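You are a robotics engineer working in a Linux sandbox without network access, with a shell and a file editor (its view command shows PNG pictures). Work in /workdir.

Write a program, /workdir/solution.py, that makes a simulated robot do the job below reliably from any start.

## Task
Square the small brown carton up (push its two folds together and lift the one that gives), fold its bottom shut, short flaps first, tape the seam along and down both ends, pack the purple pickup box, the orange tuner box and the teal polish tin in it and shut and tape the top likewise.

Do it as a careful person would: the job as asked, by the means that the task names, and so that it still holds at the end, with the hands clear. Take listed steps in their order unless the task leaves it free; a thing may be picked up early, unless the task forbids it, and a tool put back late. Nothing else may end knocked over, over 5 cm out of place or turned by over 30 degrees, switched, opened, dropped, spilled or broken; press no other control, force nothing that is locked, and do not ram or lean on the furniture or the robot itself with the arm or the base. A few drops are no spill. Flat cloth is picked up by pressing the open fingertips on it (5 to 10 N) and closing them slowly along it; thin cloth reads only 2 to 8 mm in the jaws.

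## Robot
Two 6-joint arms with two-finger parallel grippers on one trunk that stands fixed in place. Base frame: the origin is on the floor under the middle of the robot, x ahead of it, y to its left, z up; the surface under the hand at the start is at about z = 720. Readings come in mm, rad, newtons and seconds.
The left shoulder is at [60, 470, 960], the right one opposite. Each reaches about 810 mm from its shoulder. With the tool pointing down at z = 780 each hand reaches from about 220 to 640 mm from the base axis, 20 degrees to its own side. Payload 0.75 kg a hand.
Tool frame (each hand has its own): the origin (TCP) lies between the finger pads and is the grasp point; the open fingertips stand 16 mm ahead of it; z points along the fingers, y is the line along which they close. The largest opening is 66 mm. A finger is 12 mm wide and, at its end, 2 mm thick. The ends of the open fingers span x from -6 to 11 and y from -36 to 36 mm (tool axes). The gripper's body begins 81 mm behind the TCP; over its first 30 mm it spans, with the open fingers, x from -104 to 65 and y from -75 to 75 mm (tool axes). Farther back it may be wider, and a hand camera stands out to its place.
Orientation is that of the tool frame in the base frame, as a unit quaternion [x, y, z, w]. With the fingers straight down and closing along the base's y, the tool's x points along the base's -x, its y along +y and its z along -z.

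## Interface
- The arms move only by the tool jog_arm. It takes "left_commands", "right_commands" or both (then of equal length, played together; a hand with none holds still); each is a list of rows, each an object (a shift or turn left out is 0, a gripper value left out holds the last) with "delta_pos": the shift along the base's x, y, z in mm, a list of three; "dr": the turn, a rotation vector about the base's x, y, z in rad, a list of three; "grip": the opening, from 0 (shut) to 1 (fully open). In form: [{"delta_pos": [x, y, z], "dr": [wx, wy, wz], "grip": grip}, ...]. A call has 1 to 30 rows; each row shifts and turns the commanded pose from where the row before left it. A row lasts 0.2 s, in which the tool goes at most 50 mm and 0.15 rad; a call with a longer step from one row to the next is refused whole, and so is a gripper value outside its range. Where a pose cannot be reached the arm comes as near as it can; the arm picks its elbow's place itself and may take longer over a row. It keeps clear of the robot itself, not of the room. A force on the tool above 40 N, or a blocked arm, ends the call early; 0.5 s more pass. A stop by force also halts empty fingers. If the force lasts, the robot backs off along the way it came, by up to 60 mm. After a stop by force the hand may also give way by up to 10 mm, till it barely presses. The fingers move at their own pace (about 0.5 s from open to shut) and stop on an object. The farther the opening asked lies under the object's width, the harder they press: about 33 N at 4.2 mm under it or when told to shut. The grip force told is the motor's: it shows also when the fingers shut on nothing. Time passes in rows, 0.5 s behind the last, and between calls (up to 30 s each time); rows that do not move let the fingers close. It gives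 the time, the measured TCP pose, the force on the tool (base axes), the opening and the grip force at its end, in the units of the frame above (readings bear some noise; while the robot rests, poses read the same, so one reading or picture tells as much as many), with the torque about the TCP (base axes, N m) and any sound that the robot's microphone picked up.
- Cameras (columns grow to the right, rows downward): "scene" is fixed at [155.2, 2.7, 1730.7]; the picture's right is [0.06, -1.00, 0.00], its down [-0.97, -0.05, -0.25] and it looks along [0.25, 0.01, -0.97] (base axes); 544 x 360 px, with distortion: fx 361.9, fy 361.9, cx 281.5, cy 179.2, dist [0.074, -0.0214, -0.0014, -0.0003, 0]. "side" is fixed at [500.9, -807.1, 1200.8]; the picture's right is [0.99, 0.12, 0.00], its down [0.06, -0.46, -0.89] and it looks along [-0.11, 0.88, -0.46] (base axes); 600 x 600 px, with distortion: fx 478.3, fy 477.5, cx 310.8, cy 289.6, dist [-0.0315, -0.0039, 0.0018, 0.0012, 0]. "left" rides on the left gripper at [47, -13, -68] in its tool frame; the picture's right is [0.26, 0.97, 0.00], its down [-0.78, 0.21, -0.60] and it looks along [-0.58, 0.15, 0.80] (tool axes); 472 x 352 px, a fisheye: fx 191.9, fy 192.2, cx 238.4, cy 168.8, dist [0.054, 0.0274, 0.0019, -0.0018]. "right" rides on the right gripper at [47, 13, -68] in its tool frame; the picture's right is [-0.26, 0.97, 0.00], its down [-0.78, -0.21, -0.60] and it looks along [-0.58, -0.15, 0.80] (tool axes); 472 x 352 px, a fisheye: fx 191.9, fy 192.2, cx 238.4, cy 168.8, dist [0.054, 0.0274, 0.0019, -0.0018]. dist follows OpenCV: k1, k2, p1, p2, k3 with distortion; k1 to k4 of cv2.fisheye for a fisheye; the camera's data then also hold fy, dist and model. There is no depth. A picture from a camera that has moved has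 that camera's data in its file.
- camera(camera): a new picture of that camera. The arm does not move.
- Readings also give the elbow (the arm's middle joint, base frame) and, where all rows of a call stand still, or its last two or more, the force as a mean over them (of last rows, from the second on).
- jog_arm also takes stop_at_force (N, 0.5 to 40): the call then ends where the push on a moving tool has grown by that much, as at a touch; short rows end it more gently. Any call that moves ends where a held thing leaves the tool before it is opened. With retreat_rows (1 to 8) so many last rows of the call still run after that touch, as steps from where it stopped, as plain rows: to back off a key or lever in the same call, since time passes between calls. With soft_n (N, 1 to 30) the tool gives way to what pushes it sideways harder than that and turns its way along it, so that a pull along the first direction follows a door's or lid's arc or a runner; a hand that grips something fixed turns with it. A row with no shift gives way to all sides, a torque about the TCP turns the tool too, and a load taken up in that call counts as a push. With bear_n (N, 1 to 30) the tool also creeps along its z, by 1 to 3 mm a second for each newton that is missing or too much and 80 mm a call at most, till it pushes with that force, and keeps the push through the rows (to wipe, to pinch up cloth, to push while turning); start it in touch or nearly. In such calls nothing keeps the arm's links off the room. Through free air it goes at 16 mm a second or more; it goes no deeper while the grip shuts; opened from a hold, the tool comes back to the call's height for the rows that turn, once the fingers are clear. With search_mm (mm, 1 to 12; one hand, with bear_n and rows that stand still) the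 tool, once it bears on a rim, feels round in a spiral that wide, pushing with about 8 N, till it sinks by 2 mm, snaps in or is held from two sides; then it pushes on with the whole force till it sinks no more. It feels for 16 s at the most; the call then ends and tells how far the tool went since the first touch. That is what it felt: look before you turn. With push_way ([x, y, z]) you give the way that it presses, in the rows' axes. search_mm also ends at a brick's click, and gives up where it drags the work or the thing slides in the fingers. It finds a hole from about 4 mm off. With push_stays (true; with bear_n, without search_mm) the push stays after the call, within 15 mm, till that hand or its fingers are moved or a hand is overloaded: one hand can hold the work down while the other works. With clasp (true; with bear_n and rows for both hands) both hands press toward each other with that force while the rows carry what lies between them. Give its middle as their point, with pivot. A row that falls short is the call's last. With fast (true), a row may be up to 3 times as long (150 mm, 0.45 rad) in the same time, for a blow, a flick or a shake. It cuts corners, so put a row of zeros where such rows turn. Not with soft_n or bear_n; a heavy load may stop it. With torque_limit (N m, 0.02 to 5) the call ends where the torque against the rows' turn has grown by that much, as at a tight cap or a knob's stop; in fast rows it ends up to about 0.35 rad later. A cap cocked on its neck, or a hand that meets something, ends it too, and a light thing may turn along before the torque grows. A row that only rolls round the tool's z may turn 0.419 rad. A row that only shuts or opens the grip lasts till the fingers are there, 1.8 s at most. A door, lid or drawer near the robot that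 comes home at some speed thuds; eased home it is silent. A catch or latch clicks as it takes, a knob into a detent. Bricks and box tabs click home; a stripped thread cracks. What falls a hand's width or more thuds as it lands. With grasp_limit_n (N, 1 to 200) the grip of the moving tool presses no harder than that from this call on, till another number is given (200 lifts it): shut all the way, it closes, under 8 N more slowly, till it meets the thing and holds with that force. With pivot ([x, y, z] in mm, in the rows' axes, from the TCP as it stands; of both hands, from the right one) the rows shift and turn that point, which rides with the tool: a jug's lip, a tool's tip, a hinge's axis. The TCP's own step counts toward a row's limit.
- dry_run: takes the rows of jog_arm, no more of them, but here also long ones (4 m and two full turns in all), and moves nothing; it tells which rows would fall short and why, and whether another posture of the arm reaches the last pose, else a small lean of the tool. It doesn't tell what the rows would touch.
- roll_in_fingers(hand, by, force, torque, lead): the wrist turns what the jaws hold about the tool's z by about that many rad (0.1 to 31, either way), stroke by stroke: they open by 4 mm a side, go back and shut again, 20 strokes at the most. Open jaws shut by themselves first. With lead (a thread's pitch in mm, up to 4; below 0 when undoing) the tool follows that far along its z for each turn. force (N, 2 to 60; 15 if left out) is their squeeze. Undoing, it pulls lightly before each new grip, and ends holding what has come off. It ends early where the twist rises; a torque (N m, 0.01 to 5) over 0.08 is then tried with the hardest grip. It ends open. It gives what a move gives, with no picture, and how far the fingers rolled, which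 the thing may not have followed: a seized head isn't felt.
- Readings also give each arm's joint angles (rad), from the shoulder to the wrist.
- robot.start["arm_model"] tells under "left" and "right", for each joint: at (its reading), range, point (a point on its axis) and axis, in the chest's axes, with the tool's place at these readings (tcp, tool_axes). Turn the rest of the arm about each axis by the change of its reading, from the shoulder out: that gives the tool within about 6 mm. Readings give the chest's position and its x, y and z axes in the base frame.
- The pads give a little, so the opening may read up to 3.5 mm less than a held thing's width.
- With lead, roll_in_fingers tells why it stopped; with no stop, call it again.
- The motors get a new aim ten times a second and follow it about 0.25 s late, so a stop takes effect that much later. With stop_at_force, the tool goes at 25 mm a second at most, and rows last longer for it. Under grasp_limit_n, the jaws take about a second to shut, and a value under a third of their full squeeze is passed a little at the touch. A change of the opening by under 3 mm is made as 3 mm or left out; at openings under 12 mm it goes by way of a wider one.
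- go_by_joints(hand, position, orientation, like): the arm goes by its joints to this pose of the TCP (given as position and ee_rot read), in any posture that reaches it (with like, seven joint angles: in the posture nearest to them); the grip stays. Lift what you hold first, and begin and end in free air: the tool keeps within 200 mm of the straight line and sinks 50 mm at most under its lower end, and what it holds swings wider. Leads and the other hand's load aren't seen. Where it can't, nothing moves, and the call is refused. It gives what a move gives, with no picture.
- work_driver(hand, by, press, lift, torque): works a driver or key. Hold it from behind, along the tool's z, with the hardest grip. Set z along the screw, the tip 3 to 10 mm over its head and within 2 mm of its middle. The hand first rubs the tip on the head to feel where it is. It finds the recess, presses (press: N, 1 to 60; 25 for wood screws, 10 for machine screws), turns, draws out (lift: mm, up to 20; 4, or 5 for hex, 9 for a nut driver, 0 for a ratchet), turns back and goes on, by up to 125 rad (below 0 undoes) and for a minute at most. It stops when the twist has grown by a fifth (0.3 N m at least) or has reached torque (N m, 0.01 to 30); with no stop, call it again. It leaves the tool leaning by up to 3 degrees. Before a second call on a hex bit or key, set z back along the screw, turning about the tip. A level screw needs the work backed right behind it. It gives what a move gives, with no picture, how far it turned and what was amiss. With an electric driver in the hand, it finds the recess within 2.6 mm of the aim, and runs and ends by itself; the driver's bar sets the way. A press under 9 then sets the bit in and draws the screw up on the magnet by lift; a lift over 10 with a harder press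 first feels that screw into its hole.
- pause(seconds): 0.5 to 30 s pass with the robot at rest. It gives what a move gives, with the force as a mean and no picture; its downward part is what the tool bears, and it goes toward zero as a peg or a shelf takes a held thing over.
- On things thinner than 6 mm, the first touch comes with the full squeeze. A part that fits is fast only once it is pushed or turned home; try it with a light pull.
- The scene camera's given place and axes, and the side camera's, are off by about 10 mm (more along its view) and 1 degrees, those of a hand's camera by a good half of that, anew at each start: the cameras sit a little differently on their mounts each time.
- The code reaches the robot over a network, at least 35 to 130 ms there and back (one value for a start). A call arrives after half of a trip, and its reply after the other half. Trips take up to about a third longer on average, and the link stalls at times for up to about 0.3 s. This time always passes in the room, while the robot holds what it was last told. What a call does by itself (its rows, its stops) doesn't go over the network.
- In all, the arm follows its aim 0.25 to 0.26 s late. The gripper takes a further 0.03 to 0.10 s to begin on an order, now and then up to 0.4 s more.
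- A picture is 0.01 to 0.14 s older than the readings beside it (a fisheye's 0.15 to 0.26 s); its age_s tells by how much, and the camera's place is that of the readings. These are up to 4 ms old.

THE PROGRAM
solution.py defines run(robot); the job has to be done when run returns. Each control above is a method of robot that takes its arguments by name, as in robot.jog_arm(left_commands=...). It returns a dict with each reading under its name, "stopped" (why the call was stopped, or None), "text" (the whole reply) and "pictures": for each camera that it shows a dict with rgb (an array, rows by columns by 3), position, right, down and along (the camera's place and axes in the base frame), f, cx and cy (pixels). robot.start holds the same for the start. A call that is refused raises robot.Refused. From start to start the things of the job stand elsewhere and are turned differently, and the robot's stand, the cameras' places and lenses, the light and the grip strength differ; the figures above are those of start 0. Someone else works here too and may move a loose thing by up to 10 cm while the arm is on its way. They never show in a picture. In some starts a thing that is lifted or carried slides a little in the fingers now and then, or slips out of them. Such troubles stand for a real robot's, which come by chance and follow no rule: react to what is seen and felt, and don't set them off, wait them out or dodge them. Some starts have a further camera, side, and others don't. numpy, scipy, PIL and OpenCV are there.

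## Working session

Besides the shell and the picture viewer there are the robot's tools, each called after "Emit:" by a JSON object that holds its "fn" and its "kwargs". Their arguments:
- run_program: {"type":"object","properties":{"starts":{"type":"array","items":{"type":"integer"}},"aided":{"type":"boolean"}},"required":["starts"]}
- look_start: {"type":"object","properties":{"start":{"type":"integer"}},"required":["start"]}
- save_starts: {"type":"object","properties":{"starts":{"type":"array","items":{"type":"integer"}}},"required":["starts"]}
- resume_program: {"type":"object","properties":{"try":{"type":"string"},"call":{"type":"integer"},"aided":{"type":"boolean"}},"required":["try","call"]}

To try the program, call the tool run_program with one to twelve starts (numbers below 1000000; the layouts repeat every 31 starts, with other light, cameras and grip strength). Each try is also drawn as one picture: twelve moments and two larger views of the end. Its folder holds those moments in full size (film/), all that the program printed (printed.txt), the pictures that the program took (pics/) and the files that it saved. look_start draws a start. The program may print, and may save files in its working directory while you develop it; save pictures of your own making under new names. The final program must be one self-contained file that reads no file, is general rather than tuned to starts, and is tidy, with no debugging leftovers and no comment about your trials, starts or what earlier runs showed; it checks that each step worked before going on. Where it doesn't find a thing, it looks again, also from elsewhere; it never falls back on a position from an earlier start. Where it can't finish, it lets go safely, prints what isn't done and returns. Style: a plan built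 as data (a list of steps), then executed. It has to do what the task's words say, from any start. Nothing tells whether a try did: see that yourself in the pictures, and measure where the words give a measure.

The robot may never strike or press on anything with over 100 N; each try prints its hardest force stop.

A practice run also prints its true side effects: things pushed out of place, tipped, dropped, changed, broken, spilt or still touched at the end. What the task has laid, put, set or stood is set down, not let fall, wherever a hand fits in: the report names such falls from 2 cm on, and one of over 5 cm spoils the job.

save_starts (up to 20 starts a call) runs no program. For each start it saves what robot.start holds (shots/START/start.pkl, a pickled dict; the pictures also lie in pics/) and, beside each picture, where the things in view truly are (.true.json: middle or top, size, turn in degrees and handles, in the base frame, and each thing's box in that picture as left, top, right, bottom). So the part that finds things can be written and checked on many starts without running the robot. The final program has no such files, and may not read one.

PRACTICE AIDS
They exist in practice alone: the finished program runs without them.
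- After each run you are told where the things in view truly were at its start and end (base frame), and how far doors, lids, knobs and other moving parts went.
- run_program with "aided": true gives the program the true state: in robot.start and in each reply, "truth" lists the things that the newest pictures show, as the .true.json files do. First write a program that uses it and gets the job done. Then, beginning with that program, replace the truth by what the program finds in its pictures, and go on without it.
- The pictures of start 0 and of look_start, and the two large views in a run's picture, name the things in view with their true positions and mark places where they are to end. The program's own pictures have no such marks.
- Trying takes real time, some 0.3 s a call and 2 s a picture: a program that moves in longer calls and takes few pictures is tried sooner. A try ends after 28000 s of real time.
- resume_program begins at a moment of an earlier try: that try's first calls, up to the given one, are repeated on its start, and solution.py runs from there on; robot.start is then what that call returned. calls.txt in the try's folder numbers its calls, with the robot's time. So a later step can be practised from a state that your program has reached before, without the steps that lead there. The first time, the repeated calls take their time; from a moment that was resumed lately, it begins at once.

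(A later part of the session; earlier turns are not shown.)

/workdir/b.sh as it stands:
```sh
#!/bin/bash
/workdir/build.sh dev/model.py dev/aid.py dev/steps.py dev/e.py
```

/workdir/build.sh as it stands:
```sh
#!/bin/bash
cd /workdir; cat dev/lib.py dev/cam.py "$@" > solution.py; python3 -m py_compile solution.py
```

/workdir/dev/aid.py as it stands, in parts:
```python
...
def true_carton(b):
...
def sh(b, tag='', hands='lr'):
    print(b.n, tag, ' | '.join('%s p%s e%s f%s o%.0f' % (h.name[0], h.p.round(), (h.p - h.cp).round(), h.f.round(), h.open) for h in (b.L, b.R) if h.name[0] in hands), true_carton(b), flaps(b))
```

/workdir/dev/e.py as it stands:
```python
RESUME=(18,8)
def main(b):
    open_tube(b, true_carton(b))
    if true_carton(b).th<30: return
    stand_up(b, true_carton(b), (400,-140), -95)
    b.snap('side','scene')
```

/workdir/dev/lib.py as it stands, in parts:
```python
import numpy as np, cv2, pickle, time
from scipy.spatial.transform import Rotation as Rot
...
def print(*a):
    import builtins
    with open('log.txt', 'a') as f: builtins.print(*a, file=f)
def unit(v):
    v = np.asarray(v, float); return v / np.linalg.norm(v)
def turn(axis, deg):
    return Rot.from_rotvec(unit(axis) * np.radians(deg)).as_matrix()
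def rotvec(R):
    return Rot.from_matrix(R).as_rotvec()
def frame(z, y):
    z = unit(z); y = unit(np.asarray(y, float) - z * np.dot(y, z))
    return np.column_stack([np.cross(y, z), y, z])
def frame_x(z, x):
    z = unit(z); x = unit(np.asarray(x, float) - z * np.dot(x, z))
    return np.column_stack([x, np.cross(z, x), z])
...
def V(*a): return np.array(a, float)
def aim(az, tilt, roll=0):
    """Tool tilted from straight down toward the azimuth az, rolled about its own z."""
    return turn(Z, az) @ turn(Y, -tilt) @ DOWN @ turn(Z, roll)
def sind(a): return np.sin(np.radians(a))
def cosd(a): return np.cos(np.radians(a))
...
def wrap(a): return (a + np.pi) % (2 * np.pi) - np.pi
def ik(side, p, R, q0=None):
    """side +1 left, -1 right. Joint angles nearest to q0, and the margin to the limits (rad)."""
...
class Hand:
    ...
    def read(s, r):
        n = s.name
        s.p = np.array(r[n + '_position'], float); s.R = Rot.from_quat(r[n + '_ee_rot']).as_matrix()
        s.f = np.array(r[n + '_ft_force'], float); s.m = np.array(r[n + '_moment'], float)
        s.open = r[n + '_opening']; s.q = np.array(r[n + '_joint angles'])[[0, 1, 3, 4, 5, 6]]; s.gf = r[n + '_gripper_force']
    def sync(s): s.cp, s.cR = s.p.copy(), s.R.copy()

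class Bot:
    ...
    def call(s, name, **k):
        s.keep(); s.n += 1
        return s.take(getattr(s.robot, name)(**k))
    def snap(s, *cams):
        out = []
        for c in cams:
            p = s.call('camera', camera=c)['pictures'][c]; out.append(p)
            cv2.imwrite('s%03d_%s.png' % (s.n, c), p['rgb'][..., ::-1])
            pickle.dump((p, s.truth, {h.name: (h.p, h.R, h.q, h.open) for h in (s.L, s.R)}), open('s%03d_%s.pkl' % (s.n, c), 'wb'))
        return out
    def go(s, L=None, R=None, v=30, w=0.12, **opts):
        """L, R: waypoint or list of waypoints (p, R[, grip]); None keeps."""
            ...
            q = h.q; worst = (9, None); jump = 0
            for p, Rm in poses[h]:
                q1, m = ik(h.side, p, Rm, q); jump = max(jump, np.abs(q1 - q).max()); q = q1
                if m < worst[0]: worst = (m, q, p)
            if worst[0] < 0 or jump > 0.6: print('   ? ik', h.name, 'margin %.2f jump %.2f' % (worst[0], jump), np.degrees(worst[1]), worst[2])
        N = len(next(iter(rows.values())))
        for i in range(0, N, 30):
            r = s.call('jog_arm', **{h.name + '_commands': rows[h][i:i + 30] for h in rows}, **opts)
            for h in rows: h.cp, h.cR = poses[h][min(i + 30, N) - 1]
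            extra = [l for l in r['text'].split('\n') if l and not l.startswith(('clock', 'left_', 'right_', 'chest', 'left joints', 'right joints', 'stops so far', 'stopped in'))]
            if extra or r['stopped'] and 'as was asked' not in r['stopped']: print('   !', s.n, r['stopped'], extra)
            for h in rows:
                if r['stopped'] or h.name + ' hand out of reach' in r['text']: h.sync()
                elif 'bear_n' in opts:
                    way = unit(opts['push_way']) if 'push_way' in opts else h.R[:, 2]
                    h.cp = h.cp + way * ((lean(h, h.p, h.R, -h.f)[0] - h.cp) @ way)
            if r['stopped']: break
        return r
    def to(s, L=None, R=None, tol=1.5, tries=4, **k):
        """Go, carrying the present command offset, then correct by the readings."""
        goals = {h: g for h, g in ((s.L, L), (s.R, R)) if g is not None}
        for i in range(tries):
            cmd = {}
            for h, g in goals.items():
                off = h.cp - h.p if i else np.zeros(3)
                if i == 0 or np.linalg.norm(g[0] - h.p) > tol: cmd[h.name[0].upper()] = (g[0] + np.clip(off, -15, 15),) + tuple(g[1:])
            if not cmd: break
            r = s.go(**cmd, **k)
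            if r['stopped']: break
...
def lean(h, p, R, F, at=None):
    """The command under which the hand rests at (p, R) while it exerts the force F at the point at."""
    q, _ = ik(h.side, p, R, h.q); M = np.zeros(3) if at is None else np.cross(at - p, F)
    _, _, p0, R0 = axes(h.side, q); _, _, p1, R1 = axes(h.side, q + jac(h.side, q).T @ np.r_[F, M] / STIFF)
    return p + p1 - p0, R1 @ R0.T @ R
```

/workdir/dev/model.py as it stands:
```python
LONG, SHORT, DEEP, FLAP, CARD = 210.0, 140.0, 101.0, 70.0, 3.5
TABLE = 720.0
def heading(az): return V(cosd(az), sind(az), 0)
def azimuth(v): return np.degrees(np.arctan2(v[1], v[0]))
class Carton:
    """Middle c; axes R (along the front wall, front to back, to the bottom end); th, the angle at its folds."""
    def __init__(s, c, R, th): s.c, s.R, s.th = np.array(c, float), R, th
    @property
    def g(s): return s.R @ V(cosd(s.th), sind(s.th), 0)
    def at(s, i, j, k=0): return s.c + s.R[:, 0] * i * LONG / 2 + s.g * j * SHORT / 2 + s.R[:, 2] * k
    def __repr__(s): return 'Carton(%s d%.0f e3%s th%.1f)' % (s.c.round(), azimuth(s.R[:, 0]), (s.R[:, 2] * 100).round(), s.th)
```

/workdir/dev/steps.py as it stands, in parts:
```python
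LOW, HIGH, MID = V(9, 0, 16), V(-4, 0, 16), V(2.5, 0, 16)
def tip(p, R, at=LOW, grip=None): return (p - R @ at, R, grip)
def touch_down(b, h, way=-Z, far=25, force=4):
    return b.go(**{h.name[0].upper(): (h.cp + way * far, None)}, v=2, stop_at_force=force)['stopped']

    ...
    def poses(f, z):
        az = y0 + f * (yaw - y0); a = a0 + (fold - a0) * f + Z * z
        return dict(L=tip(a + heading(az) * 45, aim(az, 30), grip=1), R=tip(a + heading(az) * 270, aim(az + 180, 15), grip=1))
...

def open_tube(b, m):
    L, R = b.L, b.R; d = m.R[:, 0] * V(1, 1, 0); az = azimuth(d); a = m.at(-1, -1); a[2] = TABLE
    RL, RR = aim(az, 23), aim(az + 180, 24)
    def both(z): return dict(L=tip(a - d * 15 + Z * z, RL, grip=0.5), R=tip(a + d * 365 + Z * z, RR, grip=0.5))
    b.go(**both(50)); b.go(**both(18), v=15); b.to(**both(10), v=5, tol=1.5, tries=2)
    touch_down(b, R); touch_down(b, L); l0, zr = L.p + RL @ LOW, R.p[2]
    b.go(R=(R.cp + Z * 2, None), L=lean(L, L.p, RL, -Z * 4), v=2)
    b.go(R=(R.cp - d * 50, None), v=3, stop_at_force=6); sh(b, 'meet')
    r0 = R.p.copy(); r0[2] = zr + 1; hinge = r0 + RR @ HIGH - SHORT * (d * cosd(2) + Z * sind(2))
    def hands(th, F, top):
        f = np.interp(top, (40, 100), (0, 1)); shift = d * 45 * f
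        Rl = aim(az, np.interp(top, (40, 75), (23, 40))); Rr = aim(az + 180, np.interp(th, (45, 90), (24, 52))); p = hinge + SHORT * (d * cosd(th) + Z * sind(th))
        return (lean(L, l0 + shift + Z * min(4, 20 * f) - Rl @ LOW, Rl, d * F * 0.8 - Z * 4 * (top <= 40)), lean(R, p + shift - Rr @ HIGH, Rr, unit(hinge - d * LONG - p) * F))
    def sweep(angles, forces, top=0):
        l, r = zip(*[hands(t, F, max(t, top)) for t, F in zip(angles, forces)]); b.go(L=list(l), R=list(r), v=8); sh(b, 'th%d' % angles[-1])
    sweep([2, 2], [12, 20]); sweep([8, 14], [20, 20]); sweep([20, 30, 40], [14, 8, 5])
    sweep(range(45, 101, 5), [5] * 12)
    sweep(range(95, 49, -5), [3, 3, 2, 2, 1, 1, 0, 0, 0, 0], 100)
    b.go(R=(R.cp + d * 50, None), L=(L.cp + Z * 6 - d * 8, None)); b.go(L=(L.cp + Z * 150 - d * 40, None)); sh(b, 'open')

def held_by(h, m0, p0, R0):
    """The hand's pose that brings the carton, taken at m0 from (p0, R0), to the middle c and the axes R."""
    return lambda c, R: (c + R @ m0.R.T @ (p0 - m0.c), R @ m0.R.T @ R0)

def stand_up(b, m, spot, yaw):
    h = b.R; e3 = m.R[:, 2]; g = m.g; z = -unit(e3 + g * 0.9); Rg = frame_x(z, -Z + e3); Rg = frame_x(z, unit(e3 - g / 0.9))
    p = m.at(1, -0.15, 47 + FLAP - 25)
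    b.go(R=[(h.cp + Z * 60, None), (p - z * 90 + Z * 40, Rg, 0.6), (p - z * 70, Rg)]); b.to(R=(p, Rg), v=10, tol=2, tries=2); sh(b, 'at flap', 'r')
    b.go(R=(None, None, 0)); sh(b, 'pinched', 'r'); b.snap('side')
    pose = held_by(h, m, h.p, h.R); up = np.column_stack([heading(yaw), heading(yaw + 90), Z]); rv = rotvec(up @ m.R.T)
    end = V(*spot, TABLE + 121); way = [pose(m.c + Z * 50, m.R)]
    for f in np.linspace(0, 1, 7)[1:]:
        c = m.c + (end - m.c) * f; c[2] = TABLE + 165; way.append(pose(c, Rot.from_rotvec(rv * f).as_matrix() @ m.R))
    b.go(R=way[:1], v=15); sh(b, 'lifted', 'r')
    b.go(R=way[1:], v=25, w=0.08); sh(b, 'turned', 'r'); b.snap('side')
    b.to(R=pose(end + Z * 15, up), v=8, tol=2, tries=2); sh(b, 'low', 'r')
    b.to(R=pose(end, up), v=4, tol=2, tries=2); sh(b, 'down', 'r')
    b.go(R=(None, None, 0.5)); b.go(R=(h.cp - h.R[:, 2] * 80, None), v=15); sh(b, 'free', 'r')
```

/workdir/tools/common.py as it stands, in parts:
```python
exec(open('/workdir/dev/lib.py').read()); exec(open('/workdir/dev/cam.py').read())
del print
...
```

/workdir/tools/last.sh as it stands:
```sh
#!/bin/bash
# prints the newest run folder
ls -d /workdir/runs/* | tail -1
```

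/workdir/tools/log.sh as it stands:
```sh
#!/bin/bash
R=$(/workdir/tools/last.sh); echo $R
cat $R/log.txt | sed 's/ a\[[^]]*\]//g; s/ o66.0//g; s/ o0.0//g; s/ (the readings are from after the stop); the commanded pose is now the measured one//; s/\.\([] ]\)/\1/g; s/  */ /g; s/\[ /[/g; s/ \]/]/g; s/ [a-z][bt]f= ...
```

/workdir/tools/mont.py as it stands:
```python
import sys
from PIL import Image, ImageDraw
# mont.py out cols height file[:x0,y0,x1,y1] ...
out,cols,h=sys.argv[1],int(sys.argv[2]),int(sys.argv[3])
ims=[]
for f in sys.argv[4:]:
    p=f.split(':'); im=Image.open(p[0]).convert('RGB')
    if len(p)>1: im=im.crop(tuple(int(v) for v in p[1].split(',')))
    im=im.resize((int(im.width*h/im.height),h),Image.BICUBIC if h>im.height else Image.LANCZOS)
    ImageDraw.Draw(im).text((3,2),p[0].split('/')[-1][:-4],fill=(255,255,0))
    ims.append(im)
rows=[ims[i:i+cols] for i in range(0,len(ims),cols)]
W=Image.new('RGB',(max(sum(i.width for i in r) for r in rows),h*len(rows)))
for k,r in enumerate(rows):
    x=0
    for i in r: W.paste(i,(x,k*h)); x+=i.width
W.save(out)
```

View /workdir/view/m.png

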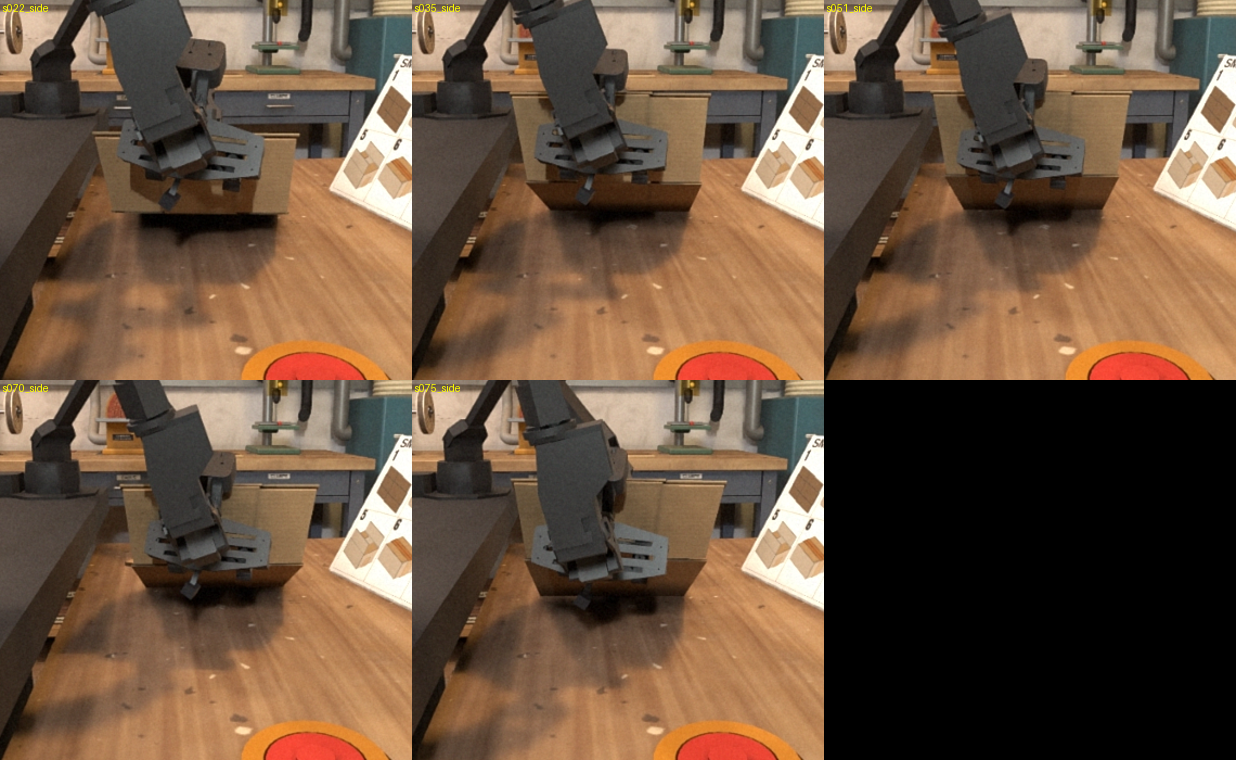

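```bash
cd /workdir && python3 - <<'EOF'
s=open('/workdir/dev/steps.py').read()
i=s.index('def open_tube'); j=s.index('def held_by')
s=s[:i]+'''def open_tube(b, m, tilts=(23, 24), push=21):
    L, R = b.L, b.R; d = m.R[:, 0] * V(1, 1, 0); az = azimuth(d); a = m.at(-1, -1); a[2] = TABLE
    RL, RR = aim(az, tilts[0]), aim(az + 180, tilts[1])
    def both(z): return dict(L=tip(a - d * 15 + Z * z, RL, grip=0.6), R=tip(a + d * 365 + Z * z, RR, grip=0.6))
    b.go(**both(50)); b.go(**both(18), v=15); b.to(**both(10), v=5, tol=1.5, tries=2)
    touch_down(b, R); touch_down(b, L); l0, r0 = L.p + RL @ LOW, R.p + Z
    b.go(R=(R.cp + Z * 2, None), L=lean(L, L.p, RL, -Z * 6), v=2); lift = 0
    for k in range(14):
        F = max(R.f @ d, 0)
        if F > push - 2.5: break
        r0 = r0 + d * ((R.p - r0) @ d); lift = np.clip(lift + 0.5 * (r0[2] - R.p[2]), -4, 4)
        b.go(R=lean(R, r0 + Z * lift, RR, -d * min(push, F + 6)), L=lean(L, l0 - RL @ LOW, RL, d * 0.8 * max(F - 2, 0) - Z * 6), v=4); sh(b, 'ramp')
    r0 = r0 + d * ((R.p - r0) @ d); hinge = r0 + RR @ HIGH - SHORT * (d * cosd(2) + Z * sind(2))
    def span(): return np.linalg.norm(R.p + R.R @ HIGH - L.p - L.R @ HIGH)
    def hands(th, F, top):
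        f = np.interp(top, (40, 100), (0, 1)); shift = d * 45 * f
        Rl = aim(az, np.interp(top, (40, 75), (tilts[0], 40))); Rr = aim(az + 180, np.interp(th, (45, 90), (tilts[1], 52))); p = hinge + SHORT * (d * cosd(th) + Z * sind(th))
        return (lean(L, l0 + shift + Z * min(4, 20 * f) - Rl @ LOW, Rl, d * F * 0.8 - Z * 6 * (top <= 40)), lean(R, p + shift - Rr @ HIGH, Rr, unit(hinge - d * LONG - p) * F))
    def sweep(angles, forces, top=0):
        l, r = zip(*[hands(t, F, max(t, top)) for t, F in zip(angles, forces)]); b.go(L=list(l), R=list(r), v=8); sh(b, 'th%d span %.1f' % (angles[-1], span()))
    flat = span(); sweep([8, 14], [push] * 2); sweep([20, 30, 38], [15, 10, 7])
    if span() > flat - 9:
        sweep([30, 20, 10, 2], [5, 7, 7, 5]); b.go(R=(R.p + d * 15 + Z * 4, None), L=(L.p + Z * 4, None), v=8); b.go(R=(R.p + Z * 50, None), L=(L.p + Z * 50, None))
        return False
    sweep(range(45, 101, 5), [5] * 12)
    sweep(range(95, 49, -5), [3, 3, 2, 2, 1, 1, 0, 0, 0, 0], 100)
    b.go(R=(R.cp + d * 50, None), L=(L.cp + Z * 6 - d * 8, None)); b.go(L=(L.cp + Z * 150 - d * 40, None)); sh(b, 'open')
    return True

'''+s[j:]
open('/workdir/dev/steps.py','w').write(s)
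EOF
cat > tools/v.sh <<'EOF'
#!/bin/bash
# montage of the newest run's snaps of one camera: v.sh side [cols] [height] [crop]
cd /workdir; R=$(tools/last.sh); rm -f view/m.png
python3 tools/mont.py view/m.png ${2:-3} ${3:-380} $(for f in $R/s*$1.png; do echo $f${4:+:$4}; done)
EOF
chmod +x tools/v.sh; ./b.sh
```

```text
(no output)
```

Emit:
{"fn": "resume_program", "kwargs": {"try": "runs/018_start8", "call": 8, "aided": true}}

```text
start 8: the program ran to its end; ended at 74 s after 33 calls; force stops 0; side effects: none; picture: runs/021_start8/film.png
truly, at the start (base frame, mm): small brown carton middle [357.0, -88.0, 722.0], turned -96.0 degrees; purple pickup box middle [477.0, 131.0, 749.0], turned -122.0 degrees; small brown carton inside top [313.0, -84.0, 793.0], turned -96.0 degrees; orange tuner box middle [399.0, 186.0, 751.0], turned -129.0 degrees; teal polish tin middle [322.0, 241.0, 754.0], turned -125.0 degrees; order board middle [399.0, 186.0, 724.0], turned -125.0 degrees; small brown carton left wall middle [361.0, -53.0, 728.0], turned to 2.0 degrees (shut 90.0, open 0.0); small brown carton left bottom flap middle [279.0, -45.0, 728.0], turned to 0.0 degrees (shut 90.0, open 0.0); small brown carton front bottom flap middle [271.0, -79.0, 722.0], turned to 0.0 degrees (shut 90.0, open 0.0); small brown carton left top flap middle [443.0, -62.0, 728.0], turned to 0.0 degrees (shut 90.0, open 0.0); small brown carton front top flap middle [443.0, -98.0, 722.0], turned to 0.0 degrees (shut 90.0, open 0.0); small brown carton back wall middle [342.0, -227.0, 731.0], turned to 178.0 degrees (shut 90.0, open 0.0); small brown carton back bottom flap middle [256.0, -218.0, 731.0], turned to 0.0 degrees (shut 90.0, open 0.0);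 small brown carton back top flap middle [428.0, -237.0, 731.0], turned to 0.0 degrees (shut 90.0, open 0.0); small brown carton right wall middle [338.0, -263.0, 724.0], turned to 2.0 degrees (shut 90.0, open 0.0); small brown carton right bottom flap middle [256.0, -254.0, 724.0], turned to -0.0 degrees (shut 90.0, open 0.0)
truly, at the end (base frame, mm): small brown carton middle [319.0, -89.0, 841.0], turned -78.0 degrees; purple pickup box middle [477.0, 131.0, 749.0], turned -122.0 degrees; small brown carton inside top [389.0, -74.0, 886.0], turned -78.0 degrees; orange tuner box middle [399.0, 186.0, 751.0], turned -129.0 degrees; teal polish tin middle [322.0, 241.0, 754.0], turned -125.0 degrees; small brown carton left bottom flap middle [358.0, -24.0, 924.0], turned to 1.4 degrees (shut 90.0, open 0.0); small brown carton left wall middle [359.0, -23.0, 841.0], turned to 44.2 degrees (shut 90.0, open 0.0); small brown carton front bottom flap middle [319.0, -89.0, 928.0], turned to -0.3 degrees (shut 90.0, open 0.0); small brown carton right bottom flap middle [399.0, -232.0, 924.0], turned to 1.0 degrees (shut 90.0, open 0.0); small brown carton left top flap middle [359.0, -23.0, 759.0], turned to -0.0 degrees (shut 90.0, open 0.0); small brown carton back bottom flap middle [440.0, -167.0, 928.0], turned to -1.4 degrees (shut 90.0, open 0.0); small brown carton front top flap middle [319.0, -89.0, 755.0], turned to 0.3 degrees (shut 90.0, open 0.0); small brown carton back wall middle [439.0, -167.0, 841.0], turned to 135.8 degrees (shut 90.0, open 0.0); small brown carton right wall middle [399.0, -232.0, 841.0], turned to 44.2 degrees (shut 90.0, open 0.0); small brown carton back top flap middle [439.0, -167.0, 755.0], turned to 0.0 degrees (shut 90.0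, open 0.0); order board middle [399.0, 186.0, 724.0], turned -125.0 degrees
truly, parts that move: small brown carton left wall turns from 90 (shut) to 0 (open) degrees: 2 at the start, 2 to 108.9 on the way, 44.2 at the end; small brown carton left bottom flap turns from 90 (shut) to 0 (open) degrees: 0 at the start, 0 to 2.5 on the way, 1.4 at the end; small brown carton front bottom flap turns from 90 (shut) to 0 (open) degrees: 0 at the start, -0.3 to 0.2 on the way, -0.3 at the end; small brown carton left top flap turns from 90 (shut) to 0 (open) degrees: 0 at the start, 0 to 0 on the way, -0 at the end; small brown carton front top flap turns from 90 (shut) to 0 (open) degrees: 0 at the start, 0 to 0.4 on the way, 0.3 at the end; small brown carton back wall turns from 90 (shut) to 0 (open) degrees: 178 at the start, 71.1 to 178 on the way, 135.8 at the end; small brown carton back bottom flap turns from 90 (shut) to 0 (open) degrees: 0 at the start, -1.6 to 0 on the way, -1.4 at the end; small brown carton back top flap turns from 90 (shut) to 0 (open) degrees: 0 at the start, 0 to 0 on the way, 0 at the end
```

```bash
cd /workdir && tools/log.sh; tools/v.sh side 3 380 50,0,550,500
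```

```text
/workdir/runs/021_start8

16 ramp l p[379 -9 740] e[3 -5 10] f[-0 2 4] o40 | r p[442 -364 737] e[0 -3 -2] f[2 -1 3] o40 Carton([412 -186 726] d-81 e3[-99 -16 0] th2.0) 
17 ramp l p[381 -7 739] e[4 -4 10] f[-2 4 10] o40 | r p[443 -362 737] e[4 -15 -3] f[3 -5 0] o40 Carton([413 -185 726] d-81 e3[-99 -15 0] th2.0) 
18 ramp l p[384 -4 739] e[10 5 7] f[-1 9 8] o40 | r p[442 -360 737] e[8 -25 -3] f[2 -10 -0] o40 Carton([415 -182 726] d-82 e3[-99 -15 0] th2.0) 
19 ramp l p[387 -2 739] e[17 13 4] f[-4 15 10] o40 | r p[442 -358 737] e[12 -35 -4] f[4 -15 -1] o40 Carton([417 -179 726] d-82 e3[-99 -14 -0] th2.0) 
20 ramp l p[388 -1 739] e[23 22 -1] f[-5 20 10] o40 | r p[442 -357 737] e[17 -49 -5] f[3 -20 -2] o40 Carton([418 -179 726] d-82 e3[-99 -14 -0] th2.0) 
21 th14 span 340.3 l p[388 -2 739] e[29 32 -7] f[-5 25 12] o40 | r p[444 -357 763] e[20 -53 -5] f[6 -21 -1] o40 Carton([419 -178 739] d-82 e3[-99 -14 1] th2.0) 
22 th38 span 327.2 l p[389 -2 739] e[18 12 4] f[-3 12 12] o40 | r p[439 -337 813] e[8 -25 -6] f[2 -10 1] o40 Carton([417 -168 764] d-82 e3[-99 -14 0] th35.2) 
23 th100 span 205.9 l p[386 -50 747] e[4 4 -0] f[-2 5 2] o40 | r p[420 -242 865] e[4 -5 3] f[0 -2 1] o40 Carton([413 -149 791] d-79 e3[-98 -19 -0] th108.9) 
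24 th50 span 295.7 l p[387 -49 746] e[-0 -1 3] f[-1 2 2] o40 | r p[439 -352 835] e[-3 1 -4] f[1 0 -2] o40 Carton([417 -202 782] d-82 e3[-99 -14 -0] th56.9) 
26 open l p[381 -4 889] e[2 -3 -10] f[3 -4 -2] o40 | r p[451 -401 841] e[0 1 1] f[-3 0 1] o40 Carton([418 -208 777] d-82 e3[-99 -14 0] th50.2) 
 ? ik right margin -0.01 jump 0.27 [-1.6 2.1 175.2 139.1 57.1 -129.5] [279.7 -366.4 855.4]
 ! 27 None ["right hand out of reach, approached as far as the arm can: row 19 (row 19: the arm would meet the robot's body; short by 7.0 mm and 0.0 rad)", 'the right wrist leant on something, up to 18 N']
 ! 28 stopped in row 8 (right hand): the arm was blocked (forearm on the robot's body); the commanded pose is now the measured one ['the right forearm leant on something, up to 30 N']
28 at flap r p[314 -342 804] e[0 0 0] f[0 1 -2] o40 Carton([418 -208 777] d-82 e3[-99 -14 0] th50.2) 
 ! 29 None ['the right forearm leant on something, up to 13 N']
29 pinched r p[313 -342 804] e[-1 0 0] f[-1 -0 1] o3 Carton([418 -212 774] d-82 e3[-99 -14 -0] th46.1) 
31 lifted r p[312 -342 853] e[-1 -0 -1] f[1 0 -4] o2 Carton([425 -222 799] d-86 e3[-99 -6 8] th42.7) 
 ? ik right margin 0.15 jump 0.62 [13.2 -9 166 142.2 35.3 -111.7] [313.7 -337.8 875.2]
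32 turned r p[414 -263 1001] e[-2 -5 -7] f[-3 -3 -1] o3 Carton([368 -140 872] d-82 e3[11 10 99] th37.5) lb=2 rb=-2
35 low r p[416 -262 974] e[-1 -7 -4] f[-3 -5 0] o2 Carton([377 -129 857] d-82 e3[0 -2 100] th35.8) lb=2 rb=3
37 down r p[416 -262 962] e[-1 -7 -2] f[-1 -3 2] o2 Carton([381 -123 850] d-81 e3[-4 -8 100] th34.7) kb=-2 lb=2 rb=4
39 free r p[453 -291 1020] e[-3 2 -3] f[-4 -1 -1] o33 Carton([379 -128 841] d-78 e3[0 -0 100] th44.2) kb=-1 lb=1
```

View /workdir/view/m.png

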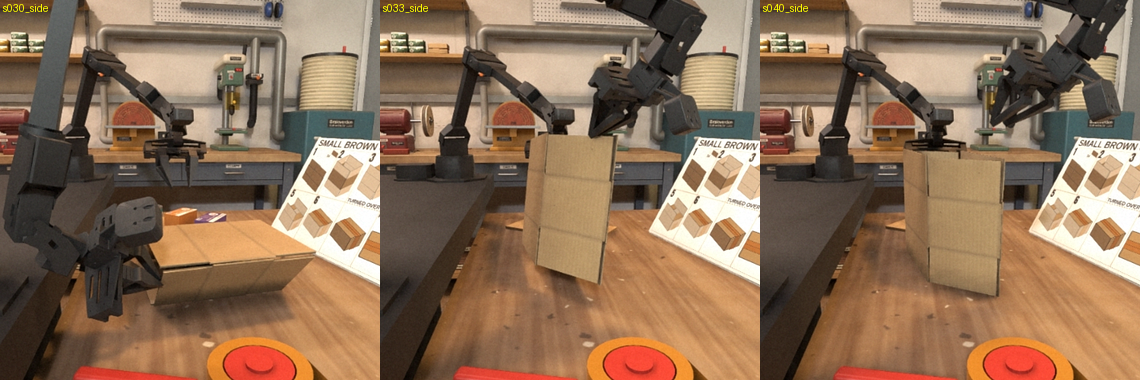

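```bash
cd /workdir
python3 - <<'EOF'
s=open('/workdir/dev/steps.py').read()
i=s.index('    def hands(th, F, top)'); j=s.index('    def sweep(')
s=s[:i]+'''    def hands(th, F, top):
        f = np.interp(top, (40, 100), (0, 1)); shift = d * 45 * f; up = max(0, th - 90) * 0.75
        Rl = aim(az, np.interp(top, (40, 75, 125), (tilts[0], 40, 44))); Rr = aim(az + 180, np.interp(th, (45, 90, 125), (tilts[1], 52, 62)))
        left = LONG * (d * (1 - cosd(up)) + Z * sind(up)); p = hinge + SHORT * (d * cosd(th - up) + Z * sind(th - up)); way = unit(p - (hinge - d * LONG + left))
        return (lean(L, l0 + shift + left + Z * min(4, 20 * f) - Rl @ LOW, Rl, way * F * 0.8 - Z * 6 * (top <= 40)), lean(R, p + shift - Rr @ HIGH, Rr, -way * F))
'''+s[j:]
s=s.replace('''    sweep(range(45, 101, 5), [5] * 12)
    sweep(range(95, 49, -5), [3, 3, 2, 2, 1, 1, 0, 0, 0, 0], 100)
''','''    sweep(range(45, 101, 5), [5] * 12)
    sweep(range(105, 121, 5), [5] * 4); sweep([125, 130], [6, 7]); b.snap('side')
    for k in range(3):
        b.call('pause', seconds=15); sweep(range(125, 99, -5), [3] * 6, 130); sweep(range(105, 131, 5), [5] * 6, 130)
    sweep(range(125, 59, -5), np.linspace(3, 0, 14), 130)
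''')
i=s.index('def stand_up')
s=s[:i]+'''def stand_up(b, m, spot, yaw):
    h = b.R; e3 = m.R[:, 2]; g = m.g; z = -unit(e3 + g * 0.9); Rg = frame_x(z, unit(e3 - g / 0.9))
    p = m.at(1, -0.1, 47 + FLAP - 25)
    b.go(R=[(h.cp + Z * 60, None), (p - z * 70 + Z * 40, Rg, 0.6), (p - z * 60, Rg)]); b.to(R=(p, Rg), v=10, tol=2, tries=2); sh(b, 'at flap', 'r'); print(np.degrees(h.q))
    b.go(R=(None, None, 0)); sh(b, 'pinched', 'r'); b.snap('side')
    pose = held_by(h, m, h.p, h.R); up = np.column_stack([heading(yaw), heading(yaw + 90), Z])
    y0 = azimuth(m.R[:, 0]); dy = (yaw - y0) % 360 - 360; tipover = rotvec(turn(Z, -dy) @ up @ m.R.T)
    end = V(*spot, TABLE + 121); way = [pose(m.c + Z * 50, m.R)]
    for f in np.linspace(0, 1, 11)[1:]:
        c = m.c + (end - m.c) * f; c[2] = TABLE + 175; way.append(pose(c, turn(Z, dy * f) @ Rot.from_rotvec(tipover * f).as_matrix() @ m.R))
    b.go(R=way[:1], v=15); sh(b, 'lifted', 'r')
    b.go(R=way[1:], v=25, w=0.1); sh(b, 'turned', 'r'); b.snap('side'); print(np.degrees(h.q))
    b.to(R=pose(end + Z * 15, up), v=8, tol=2, tries=2); sh(b, 'low', 'r')
    b.to(R=pose(end, up), v=4, tol=2, tries=2); sh(b, 'down', 'r')
    b.go(R=(None, None, 0.5)); b.go(R=(h.cp - h.R[:, 2] * 80, None), v=15); sh(b, 'free', 'r')
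'''
open('/workdir/dev/steps.py','w').write(s)
EOF
sed -i 's/(400,-140), -95/(400,-140), 150/' dev/e.py; ./b.sh
```

```text
(no output)
```

Emit:
{"fn": "resume_program", "kwargs": {"try": "runs/018_start8", "call": 8, "aided": true}}

```text
start 8: the program ran to its end; ended at 147 s after 47 calls; force stops 0; side effects: none; picture: runs/022_start8/film.png
truly, at the start (base frame, mm): small brown carton middle [357.0, -88.0, 722.0], turned -96.0 degrees; purple pickup box middle [477.0, 131.0, 749.0], turned -122.0 degrees; small brown carton inside top [313.0, -84.0, 793.0], turned -96.0 degrees; orange tuner box middle [399.0, 186.0, 751.0], turned -129.0 degrees; teal polish tin middle [322.0, 241.0, 754.0], turned -125.0 degrees; order board middle [399.0, 186.0, 724.0], turned -125.0 degrees; small brown carton left wall middle [361.0, -53.0, 728.0], turned to 2.0 degrees (shut 90.0, open 0.0); small brown carton left bottom flap middle [279.0, -45.0, 728.0], turned to 0.0 degrees (shut 90.0, open 0.0); small brown carton front bottom flap middle [271.0, -79.0, 722.0], turned to 0.0 degrees (shut 90.0, open 0.0); small brown carton left top flap middle [443.0, -62.0, 728.0], turned to 0.0 degrees (shut 90.0, open 0.0); small brown carton front top flap middle [443.0, -98.0, 722.0], turned to 0.0 degrees (shut 90.0, open 0.0); small brown carton back wall middle [342.0, -227.0, 731.0], turned to 178.0 degrees (shut 90.0, open 0.0); small brown carton back bottom flap middle [256.0, -218.0, 731.0], turned to 0.0 degrees (shut 90.0, open 0.0); small brown carton back top flap middle [428.0, -237.0, 731.0], turned to 0.0 degrees (shut 90.0, open 0.0); small brown carton right wall middle [338.0, -263.0, 724.0], turned to 2.0 degrees (shut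 90.0, open 0.0); small brown carton right bottom flap middle [256.0, -254.0, 724.0], turned to -0.0 degrees (shut 90.0, open 0.0)
truly, at the end (base frame, mm): small brown carton middle [431.0, -207.0, 722.0], turned -81.0 degrees; purple pickup box middle [477.0, 131.0, 749.0], turned -122.0 degrees; small brown carton inside top [387.0, -214.0, 793.0], turned -81.0 degrees; orange tuner box middle [399.0, 186.0, 751.0], turned -129.0 degrees; teal polish tin middle [322.0, 241.0, 754.0], turned -125.0 degrees; small brown carton left wall middle [414.0, -99.0, 794.0], turned to 92.0 degrees (shut 90.0, open 0.0); small brown carton left bottom flap middle [332.0, -113.0, 794.0], turned to 1.3 degrees (shut 90.0, open 0.0); small brown carton left top flap middle [495.0, -85.0, 794.0], turned to -0.0 degrees (shut 90.0, open 0.0); small brown carton back bottom flap middle [345.0, -216.0, 865.0], turned to 0.0 degrees (shut 90.0, open 0.0); small brown carton back wall middle [431.0, -202.0, 865.0], turned to 88.0 degrees (shut 90.0, open 0.0); small brown carton back top flap middle [516.0, -188.0, 865.0], turned to 0.0 degrees (shut 90.0, open 0.0); order board middle [399.0, 186.0, 724.0], turned -125.0 degrees; small brown carton front bottom flap middle [346.0, -221.0, 722.0], turned to 0.6 degrees (shut 90.0, open 0.0); small brown carton right bottom flap middle [367.0, -323.0, 794.0], turned to -0.0 degrees (shut 90.0, open 0.0); small brown carton front top flap middle [517.0, -193.0, 722.0], turned to 0.3 degrees (shut 90.0, open 0.0); small brown carton right wall middle [448.0, -310.0, 794.0], turned to 92.0 degrees (shut 90.0, open 0.0)
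truly, parts that move: small brown carton left wall turns from 90 (shut) to 0 (open) degrees: 2 at the start, 2 to 135 on the way, 92 at the end; small brown carton left bottom flap turns from 90 (shut) to 0 (open) degrees: 0 at the start, 0 to 3.3 on the way, 1.3 at the end; small brown carton front bottom flap turns from 90 (shut) to 0 (open) degrees: 0 at the start, 0 to 0.6 on the way, 0.6 at the end; small brown carton left top flap turns from 90 (shut) to 0 (open) degrees: 0 at the start, 0 to 0 on the way, -0 at the end; small brown carton front top flap turns from 90 (shut) to 0 (open) degrees: 0 at the start, 0 to 0.3 on the way, 0.3 at the end; small brown carton back wall turns from 90 (shut) to 0 (open) degrees: 178 at the start, 45 to 178 on the way, 88 at the end; small brown carton back bottom flap turns from 90 (shut) to 0 (open) degrees: 0 at the start, 0 to 0 on the way, 0 at the end; small brown carton back top flap turns from 90 (shut) to 0 (open) degrees: 0 at the start, 0 to 0 on the way, 0 at the end
```

```bash
cd /workdir && tools/log.sh | grep -v ramp; tools/v.sh side 4 330 50,0,550,500
```

```text
/workdir/runs/022_start8

21 th14 span 338.0 l p[388 -2 739] e[28 33 -9] f[-5 24 7] o40 | r p[442 -355 762] e[19 -51 -6] f[5 -21 -0] o40 Carton([418 -178 738] d-82 e3[-99 -14 0] th11.8) 
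22 th38 span 326.9 l p[388 -2 739] e[16 13 2] f[-4 13 9] o40 | r p[441 -336 814] e[10 -24 -5] f[3 -9 2] o40 Carton([417 -168 765] d-82 e3[-99 -15 0] th35.5) 
23 th100 span 230.3 l p[393 -40 755] e[8 16 -23] f[-0 8 -3] o40 | r p[428 -264 869] e[9 -10 5] f[0 -5 6] o40 Carton([417 -152 805] d-79 e3[-98 -19 0] th99.3) 
24 th120 span 182.0 l p[403 -54 813] e[17 15 -17] f[0 6 0] o40 | r p[428 -255 867] e[10 -13 4] f[0 -5 6] o40 Carton([422 -155 833] d-81 e3[-99 -16 -0] th120.1) 
25 th130 span 153.9 l p[407 -69 841] e[22 14 -14] f[0 6 1] o40 | r p[427 -249 865] e[13 -16 4] f[1 -6 3] o40 Carton([424 -160 846] d-82 e3[-99 -14 -0] th131.9) 
28 th100 span 192.5 l p[386 -57 782] e[1 -4 8] f[1 -1 1] o40 | r p[421 -260 858] e[-1 -2 -7] f[1 -1 -1] o40 Carton([414 -174 787] d-80 e3[-99 -17 -0] th115.1) 
29 th130 span 168.4 l p[396 -67 829] e[9 13 -24] f[-3 12 -1] o40 | r p[430 -258 863] e[13 -22 2] f[2 -10 2] o40 Carton([426 -178 810] d-80 e3[-99 -17 0] th127.9) lb=2
31 th100 span 192.1 l p[387 -57 782] e[1 -5 7] f[-0 -1 1] o40 | r p[422 -257 862] e[-0 1 -3] f[1 1 1] o40 Carton([420 -177 787] d-79 e3[-98 -19 -1] th116.0) lb=1
32 th130 span 171.9 l p[396 -66 827] e[9 15 -26] f[-4 14 0] o40 | r p[432 -259 863] e[16 -23 2] f[1 -13 5] o40 Carton([432 -180 806] d-80 e3[-99 -17 0] th126.8) lb=2
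34 th100 span 193.0 l p[387 -57 783] e[1 -5 8] f[1 -0 2] o40 | r p[424 -259 861] e[2 -1 -3] f[4 0 0] o40 Carton([425 -179 786] d-80 e3[-98 -18 -0] th116.6) lb=1
35 th130 span 171.3 l p[396 -67 828] e[9 13 -25] f[-4 14 -0] o40 | r p[433 -260 864] e[16 -24 3] f[3 -11 3] o40 Carton([436 -179 808] d-81 e3[-99 -15 -0] th126.1) lb=3
36 th60 span 281.9 l p[387 -50 750] e[-0 -4 6] f[0 1 1] o40 | r p[440 -335 853] e[1 -1 1] f[1 0 -0] o40 Carton([431 -204 794] d-81 e3[-99 -16 0] th92.0) lb=1
38 open l p[381 -2 890] e[2 -3 -9] f[2 -3 -2] o40 | r p[447 -385 852] e[-0 -1 -0] f[-2 0 0] o40 Carton([431 -204 794] d-81 e3[-99 -16 0] th92.0) lb=1
 ? ik right margin -1.47 jump 1.04 [50.6 -10.7 160 256.1 31.4 -224.3] [305.8 -329.7 873.7]
 ! 39 None ["right hand out of reach, approached as far as the arm can: row 13 (row 13: the arm can't take that pose from this posture; short by 4.0 mm and 0.035 rad)"]
 ? ik right margin -0.78 jump 0.40 [40.3 21 152.5 216.3 42.5 -187.7] [357.3 -322.8 786.7]
 ! 40 None ['right hand out of reach, approached as far as the arm can: row 1 (row 1: joint 6 at its end (1 is at the shoulder); short by 5.0 mm and 0.017 rad)']
 ? ik right margin -0.78 jump 0.28 [40.3 21 152.5 216.3 42.5 -187.7] [357.3 -322.8 786.7]
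 ! 41 None ['right hand out of reach, approached as far as the arm can: row 1 (row 1: joint 6 at its end (1 is at the shoulder); short by 8.0 mm and 0.035 rad)']
41 at flap r p[344 -345 879] e[0 0 0] f[0 0 2] o40 Carton([431 -204 794] d-81 e3[-99 -16 0] th92.0) lb=1
[22.5 -11.9 156.4 167.2 9 -174.7]
 ? ik right margin -0.07 jump 0.02 [22.6 -12 156.5 168.5 9 -175.9] [343.8 -344.9 878.9]
42 pinched r p[345 -346 879] e[1 -1 -0] f[-0 -0 1] o0 Carton([431 -204 794] d-81 e3[-99 -16 0] th92.0) lb=1
 ? ik right margin 0.10 jump 1.40 [22.6 -15.1 155.5 158.9 5.1 -166.2] [344 -345.1 891.3]
 ! 44 None ["right hand out of reach, approached as far as the arm can: row 2 (row 2: the arm can't take that pose from this posture; short by 5.0 mm and 0.0 rad)"]
44 lifted r p[340 -347 891] e[0 0 0] f[1 -0 -2] o0 Carton([431 -204 794] d-81 e3[-99 -16 0] th92.0) lb=1
 ? ik right margin -0.34 jump 0.38 [46.1 -16.9 118.7 191.3 -52.4 -63.4] [281.4 -195.5 1026.3]
 ! 45 None ['right hand out of reach, approached as far as the arm can: row 18 (row 18: joint 4 at its end (1 is at the shoulder); short by 4.0 mm and 0.105 rad)']
46 turned r p[298 -212 1024] e[49 -61 21] f[2 2 1] o0 Carton([431 -204 794] d-81 e3[-99 -16 0] th92.0) lb=1
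[50.4 -10.1 109.6 174.2 -66.4 -80.8]
 ? ik right margin 0.62 jump 1.93 [68.5 -18.4 134.6 136.4 -25.1 29.9] [248.8 -150.8 995.7]
 ? ik right margin 0.64 jump 2.23 [69.6 -13.9 138.3 120.3 -20.8 48.1] [245.1 -147 960.7]
49 low r p[281 -199 978] e[47 -63 28] f[-0 1 2] o0 Carton([431 -204 794] d-81 e3[-99 -16 0] th92.0) lb=1
 ? ik right margin 0.61 jump 2.31 [68.5 -12.7 139.9 114.1 -18.7 53.9] [248.8 -150.8 949.5]
 ? ik right margin 0.61 jump 2.36 [69.1 -12.2 139.9 112.5 -19 56.1] [246.7 -148.6 947.3]
51 down r p[281 -198 963] e[47 -63 28] f[-0 0 2] o0 Carton([431 -204 794] d-81 e3[-99 -16 0] th92.0) lb=1
 ? ik right margin -1.96 jump 1.95 [73.1 -8.8 139.6 284.1 20.9 -112.4] [233.8 -135.8 934.5]
 ? ik right margin 0.63 jump 2.33 [73.7 -11.2 138.9 111.6 -22.3 60] [230.6 -137.6 947.3]
53 free r p[263 -212 1029] e[49 -65 18] f[1 -0 -2] o33 Carton([431 -204 794] d-81 e3[-99 -16 0] th92.0) lb=1
```

View /workdir/view/m.png

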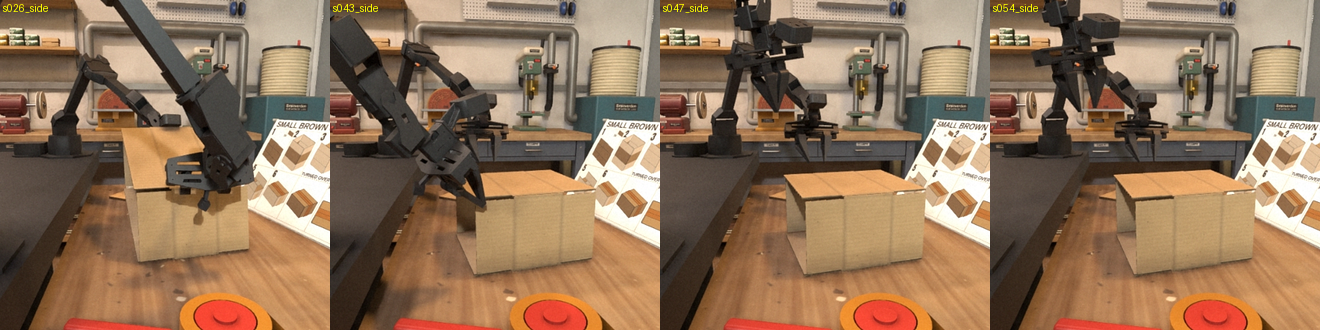

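```bash
cd /workdir
python3 - <<'EOF'
s=open('/workdir/dev/lib.py').read()
i=s.index("            for h in rows: h.cp, h.cR = poses[h][min(i + 30, N) - 1]"); j=s.index("    def to(s")
s=s[:i]+'''            short = re.search(r'out of reach[^\\n]*?row (\\d+)', r['text']); cut = re.search(r'row (\\d+)', r['stopped'] or '') or short
            for h in rows: h.cp, h.cR = poses[h][i + int(cut[1]) - 1 if cut else min(i + 30, N) - 1]
            extra = [l for l in r['text'].split('\\n') if l and not l.startswith(('clock', 'left_', 'right_', 'chest', 'left joints', 'right joints', 'stops so far', 'stopped in'))]
            if extra or r['stopped'] and 'as was asked' not in r['stopped']: print('   !', s.n, r['stopped'], extra)
            for h in rows:
                if r['stopped'] or h.name + ' hand out of reach' in r['text']: h.sync()
                elif 'bear_n' in opts:
                    way = unit(opts['push_way']) if 'push_way' in opts else h.R[:, 2]
                    h.cp = h.cp + way * ((lean(h, h.p, h.R, -h.f)[0] - h.cp) @ way)
            if cut: r['stopped'] = r['stopped'] or 'out of reach'; break
        return r
    def reach(s, h, path, grip=None):
        """Through free air to the first pose of the path, in a posture from which the wrist can follow the rest."""
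        here = ease(h.side, [(h.cp, h.cR)] + path, h.q); score, q = posture(h.side, path)
        if here < min(0.15, score - 0.03):
            p, R = path[0][:2]; print('   by joints', np.degrees(q).round(), round(here, 2), round(score, 2))
            s.call('go_by_joints', hand=h.name, position=p.tolist(), orientation=Rot.from_matrix(R).as_quat().tolist(), like=np.insert(q, 2, 0).tolist()); h.cp, h.cR = p.copy(), R
        return s.go(**{h.name[0].upper(): (path[0][0], path[0][1], grip)})
'''+s[j:]
s=s.replace("import numpy as np, cv2, pickle, time","import numpy as np, cv2, pickle, time, re")
s+='''
def between(path, v=25, w=0.1):
    yield path[0][:2]
    for (p0, R0, *_), (p1, R1, *_) in zip(path, path[1:]):
        a = rotvec(R1 @ R0.T); n = int(max(np.linalg.norm(p1 - p0) / v, np.linalg.norm(a) / w)) + 1
        for f in np.arange(1, n + 1) / n: yield p0 + (p1 - p0) * f, Rot.from_rotvec(a * f).as_matrix() @ R0
def ease(side, path, q):
    """How well the arm follows the path from the posture q: the least room to a joint's end, or to a wild swing of the wrist."""
    worst = 9
    for p, R in between(path):
        q1, room = ik(side, p, R, q); worst = min(worst, room, 0.7 - np.abs(q1 - q).max()); q = q1
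    return worst
def posture(side, path):
    q, _ = ik(side, *path[0][:2]); flipped = V(*q[:3], wrap(q[3] + np.pi), -q[4], wrap(q[5] + np.pi))
    return max(((ease(side, path, k), k) for k in (q, flipped)), key=lambda e: e[0])
'''
open('/workdir/dev/lib.py','w').write(s)
s=open('/workdir/dev/steps.py').read()
i=s.index('def stand_up')
s=s[:i]+'''def stand_up(b, m, spot, yaw):
    h = b.R; e3 = m.R[:, 2]; g = m.g; z = -unit(e3 + g * 0.9); Rg = frame_x(z, unit(e3 - g / 0.9))
    p = m.at(1, -0.1, 47 + FLAP - 25); up = np.column_stack([heading(yaw), heading(yaw + 90), Z]); rv = rotvec(up @ m.R.T); end = V(*spot, TABLE + 121)
    def carry(pose):
        return [pose(m.c + Z * 50, m.R)] + [pose((m.c + (end - m.c) * f) * V(1, 1, 0) + Z * (TABLE + 170), Rot.from_rotvec(rv * f).as_matrix() @ m.R) for f in np.linspace(0, 1, 7)[1:]]
    b.go(R=(h.cp + Z * 70, None)); b.reach(h, [(p - z * 60 + Z * 70, Rg), (p - z * 60, Rg), (p, Rg)] + carry(held_by(h, m, p, Rg)), 0.6)
    b.go(R=(p - z * 60, Rg)); b.to(R=(p, Rg), v=10, tol=2, tries=2); sh(b, 'at flap', 'r'); print(np.degrees(h.q))
    b.go(R=(None, None, 0)); sh(b, 'pinched', 'r'); b.snap('side')
    pose = held_by(h, m, h.p, h.R); way = carry(pose)
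    b.go(R=way[:1], v=15); sh(b, 'lifted', 'r')
    b.go(R=way[1:], v=25, w=0.1); sh(b, 'turned', 'r'); print(np.degrees(h.q))
    b.to(R=pose(end + Z * 15, up), v=8, tol=2, tries=2); sh(b, 'low', 'r')
    b.to(R=pose(end, up), v=4, tol=2, tries=2); sh(b, 'down', 'r')
    b.go(R=(None, None, 0.5)); b.go(R=(h.cp - h.R[:, 2] * 80, None), v=15); sh(b, 'free', 'r')

def swivel(b, m, spot, yaw):
    """Pinch the right short flap from above and bring the standing carton to the spot and heading."""
    h = b.R; up = np.sign(m.R[2, 2]); p = m.at(1, 0, up * (47 + FLAP - 25)); o = np.cross(m.g, Z); Rg = frame(-Z, o * np.sign(o[1]))
    to = turn(Z, yaw - azimuth(m.R[:, 0])) @ m.R; end = V(*spot, m.c[2])
    b.reach(h, [(p + Z * 70, Rg), (p, Rg), held_by(h, m, p, Rg)(end, to)], 0.6); b.to(R=(p, Rg), v=12, tol=2, tries=2)
    b.go(R=(None, None, 0)); pose = held_by(h, m, h.p, h.R); sh(b, 'pinched', 'r')
    b.go(R=[pose(m.c + Z * 14, m.R), pose(end + Z * 14, to)], v=12, w=0.08); b.to(R=pose(end, to), v=4, tol=2, tries=3)
    b.go(R=(None, None, 0.5)); b.go(R=(h.cp + Z * 80, None), v=15); sh(b, 'swivelled', 'r')
'''
open('/workdir/dev/steps.py','w').write(s)
EOF
cat > dev/e.py <<'EOF'
RESUME=(22,38)
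def main(b):
    stand_up(b, true_carton(b), (380,-170), -90)
    swivel(b, true_carton(b), (390,-130), -40)
    b.snap('side','scene')
EOF
./b.sh
```

```text
(no output)
```

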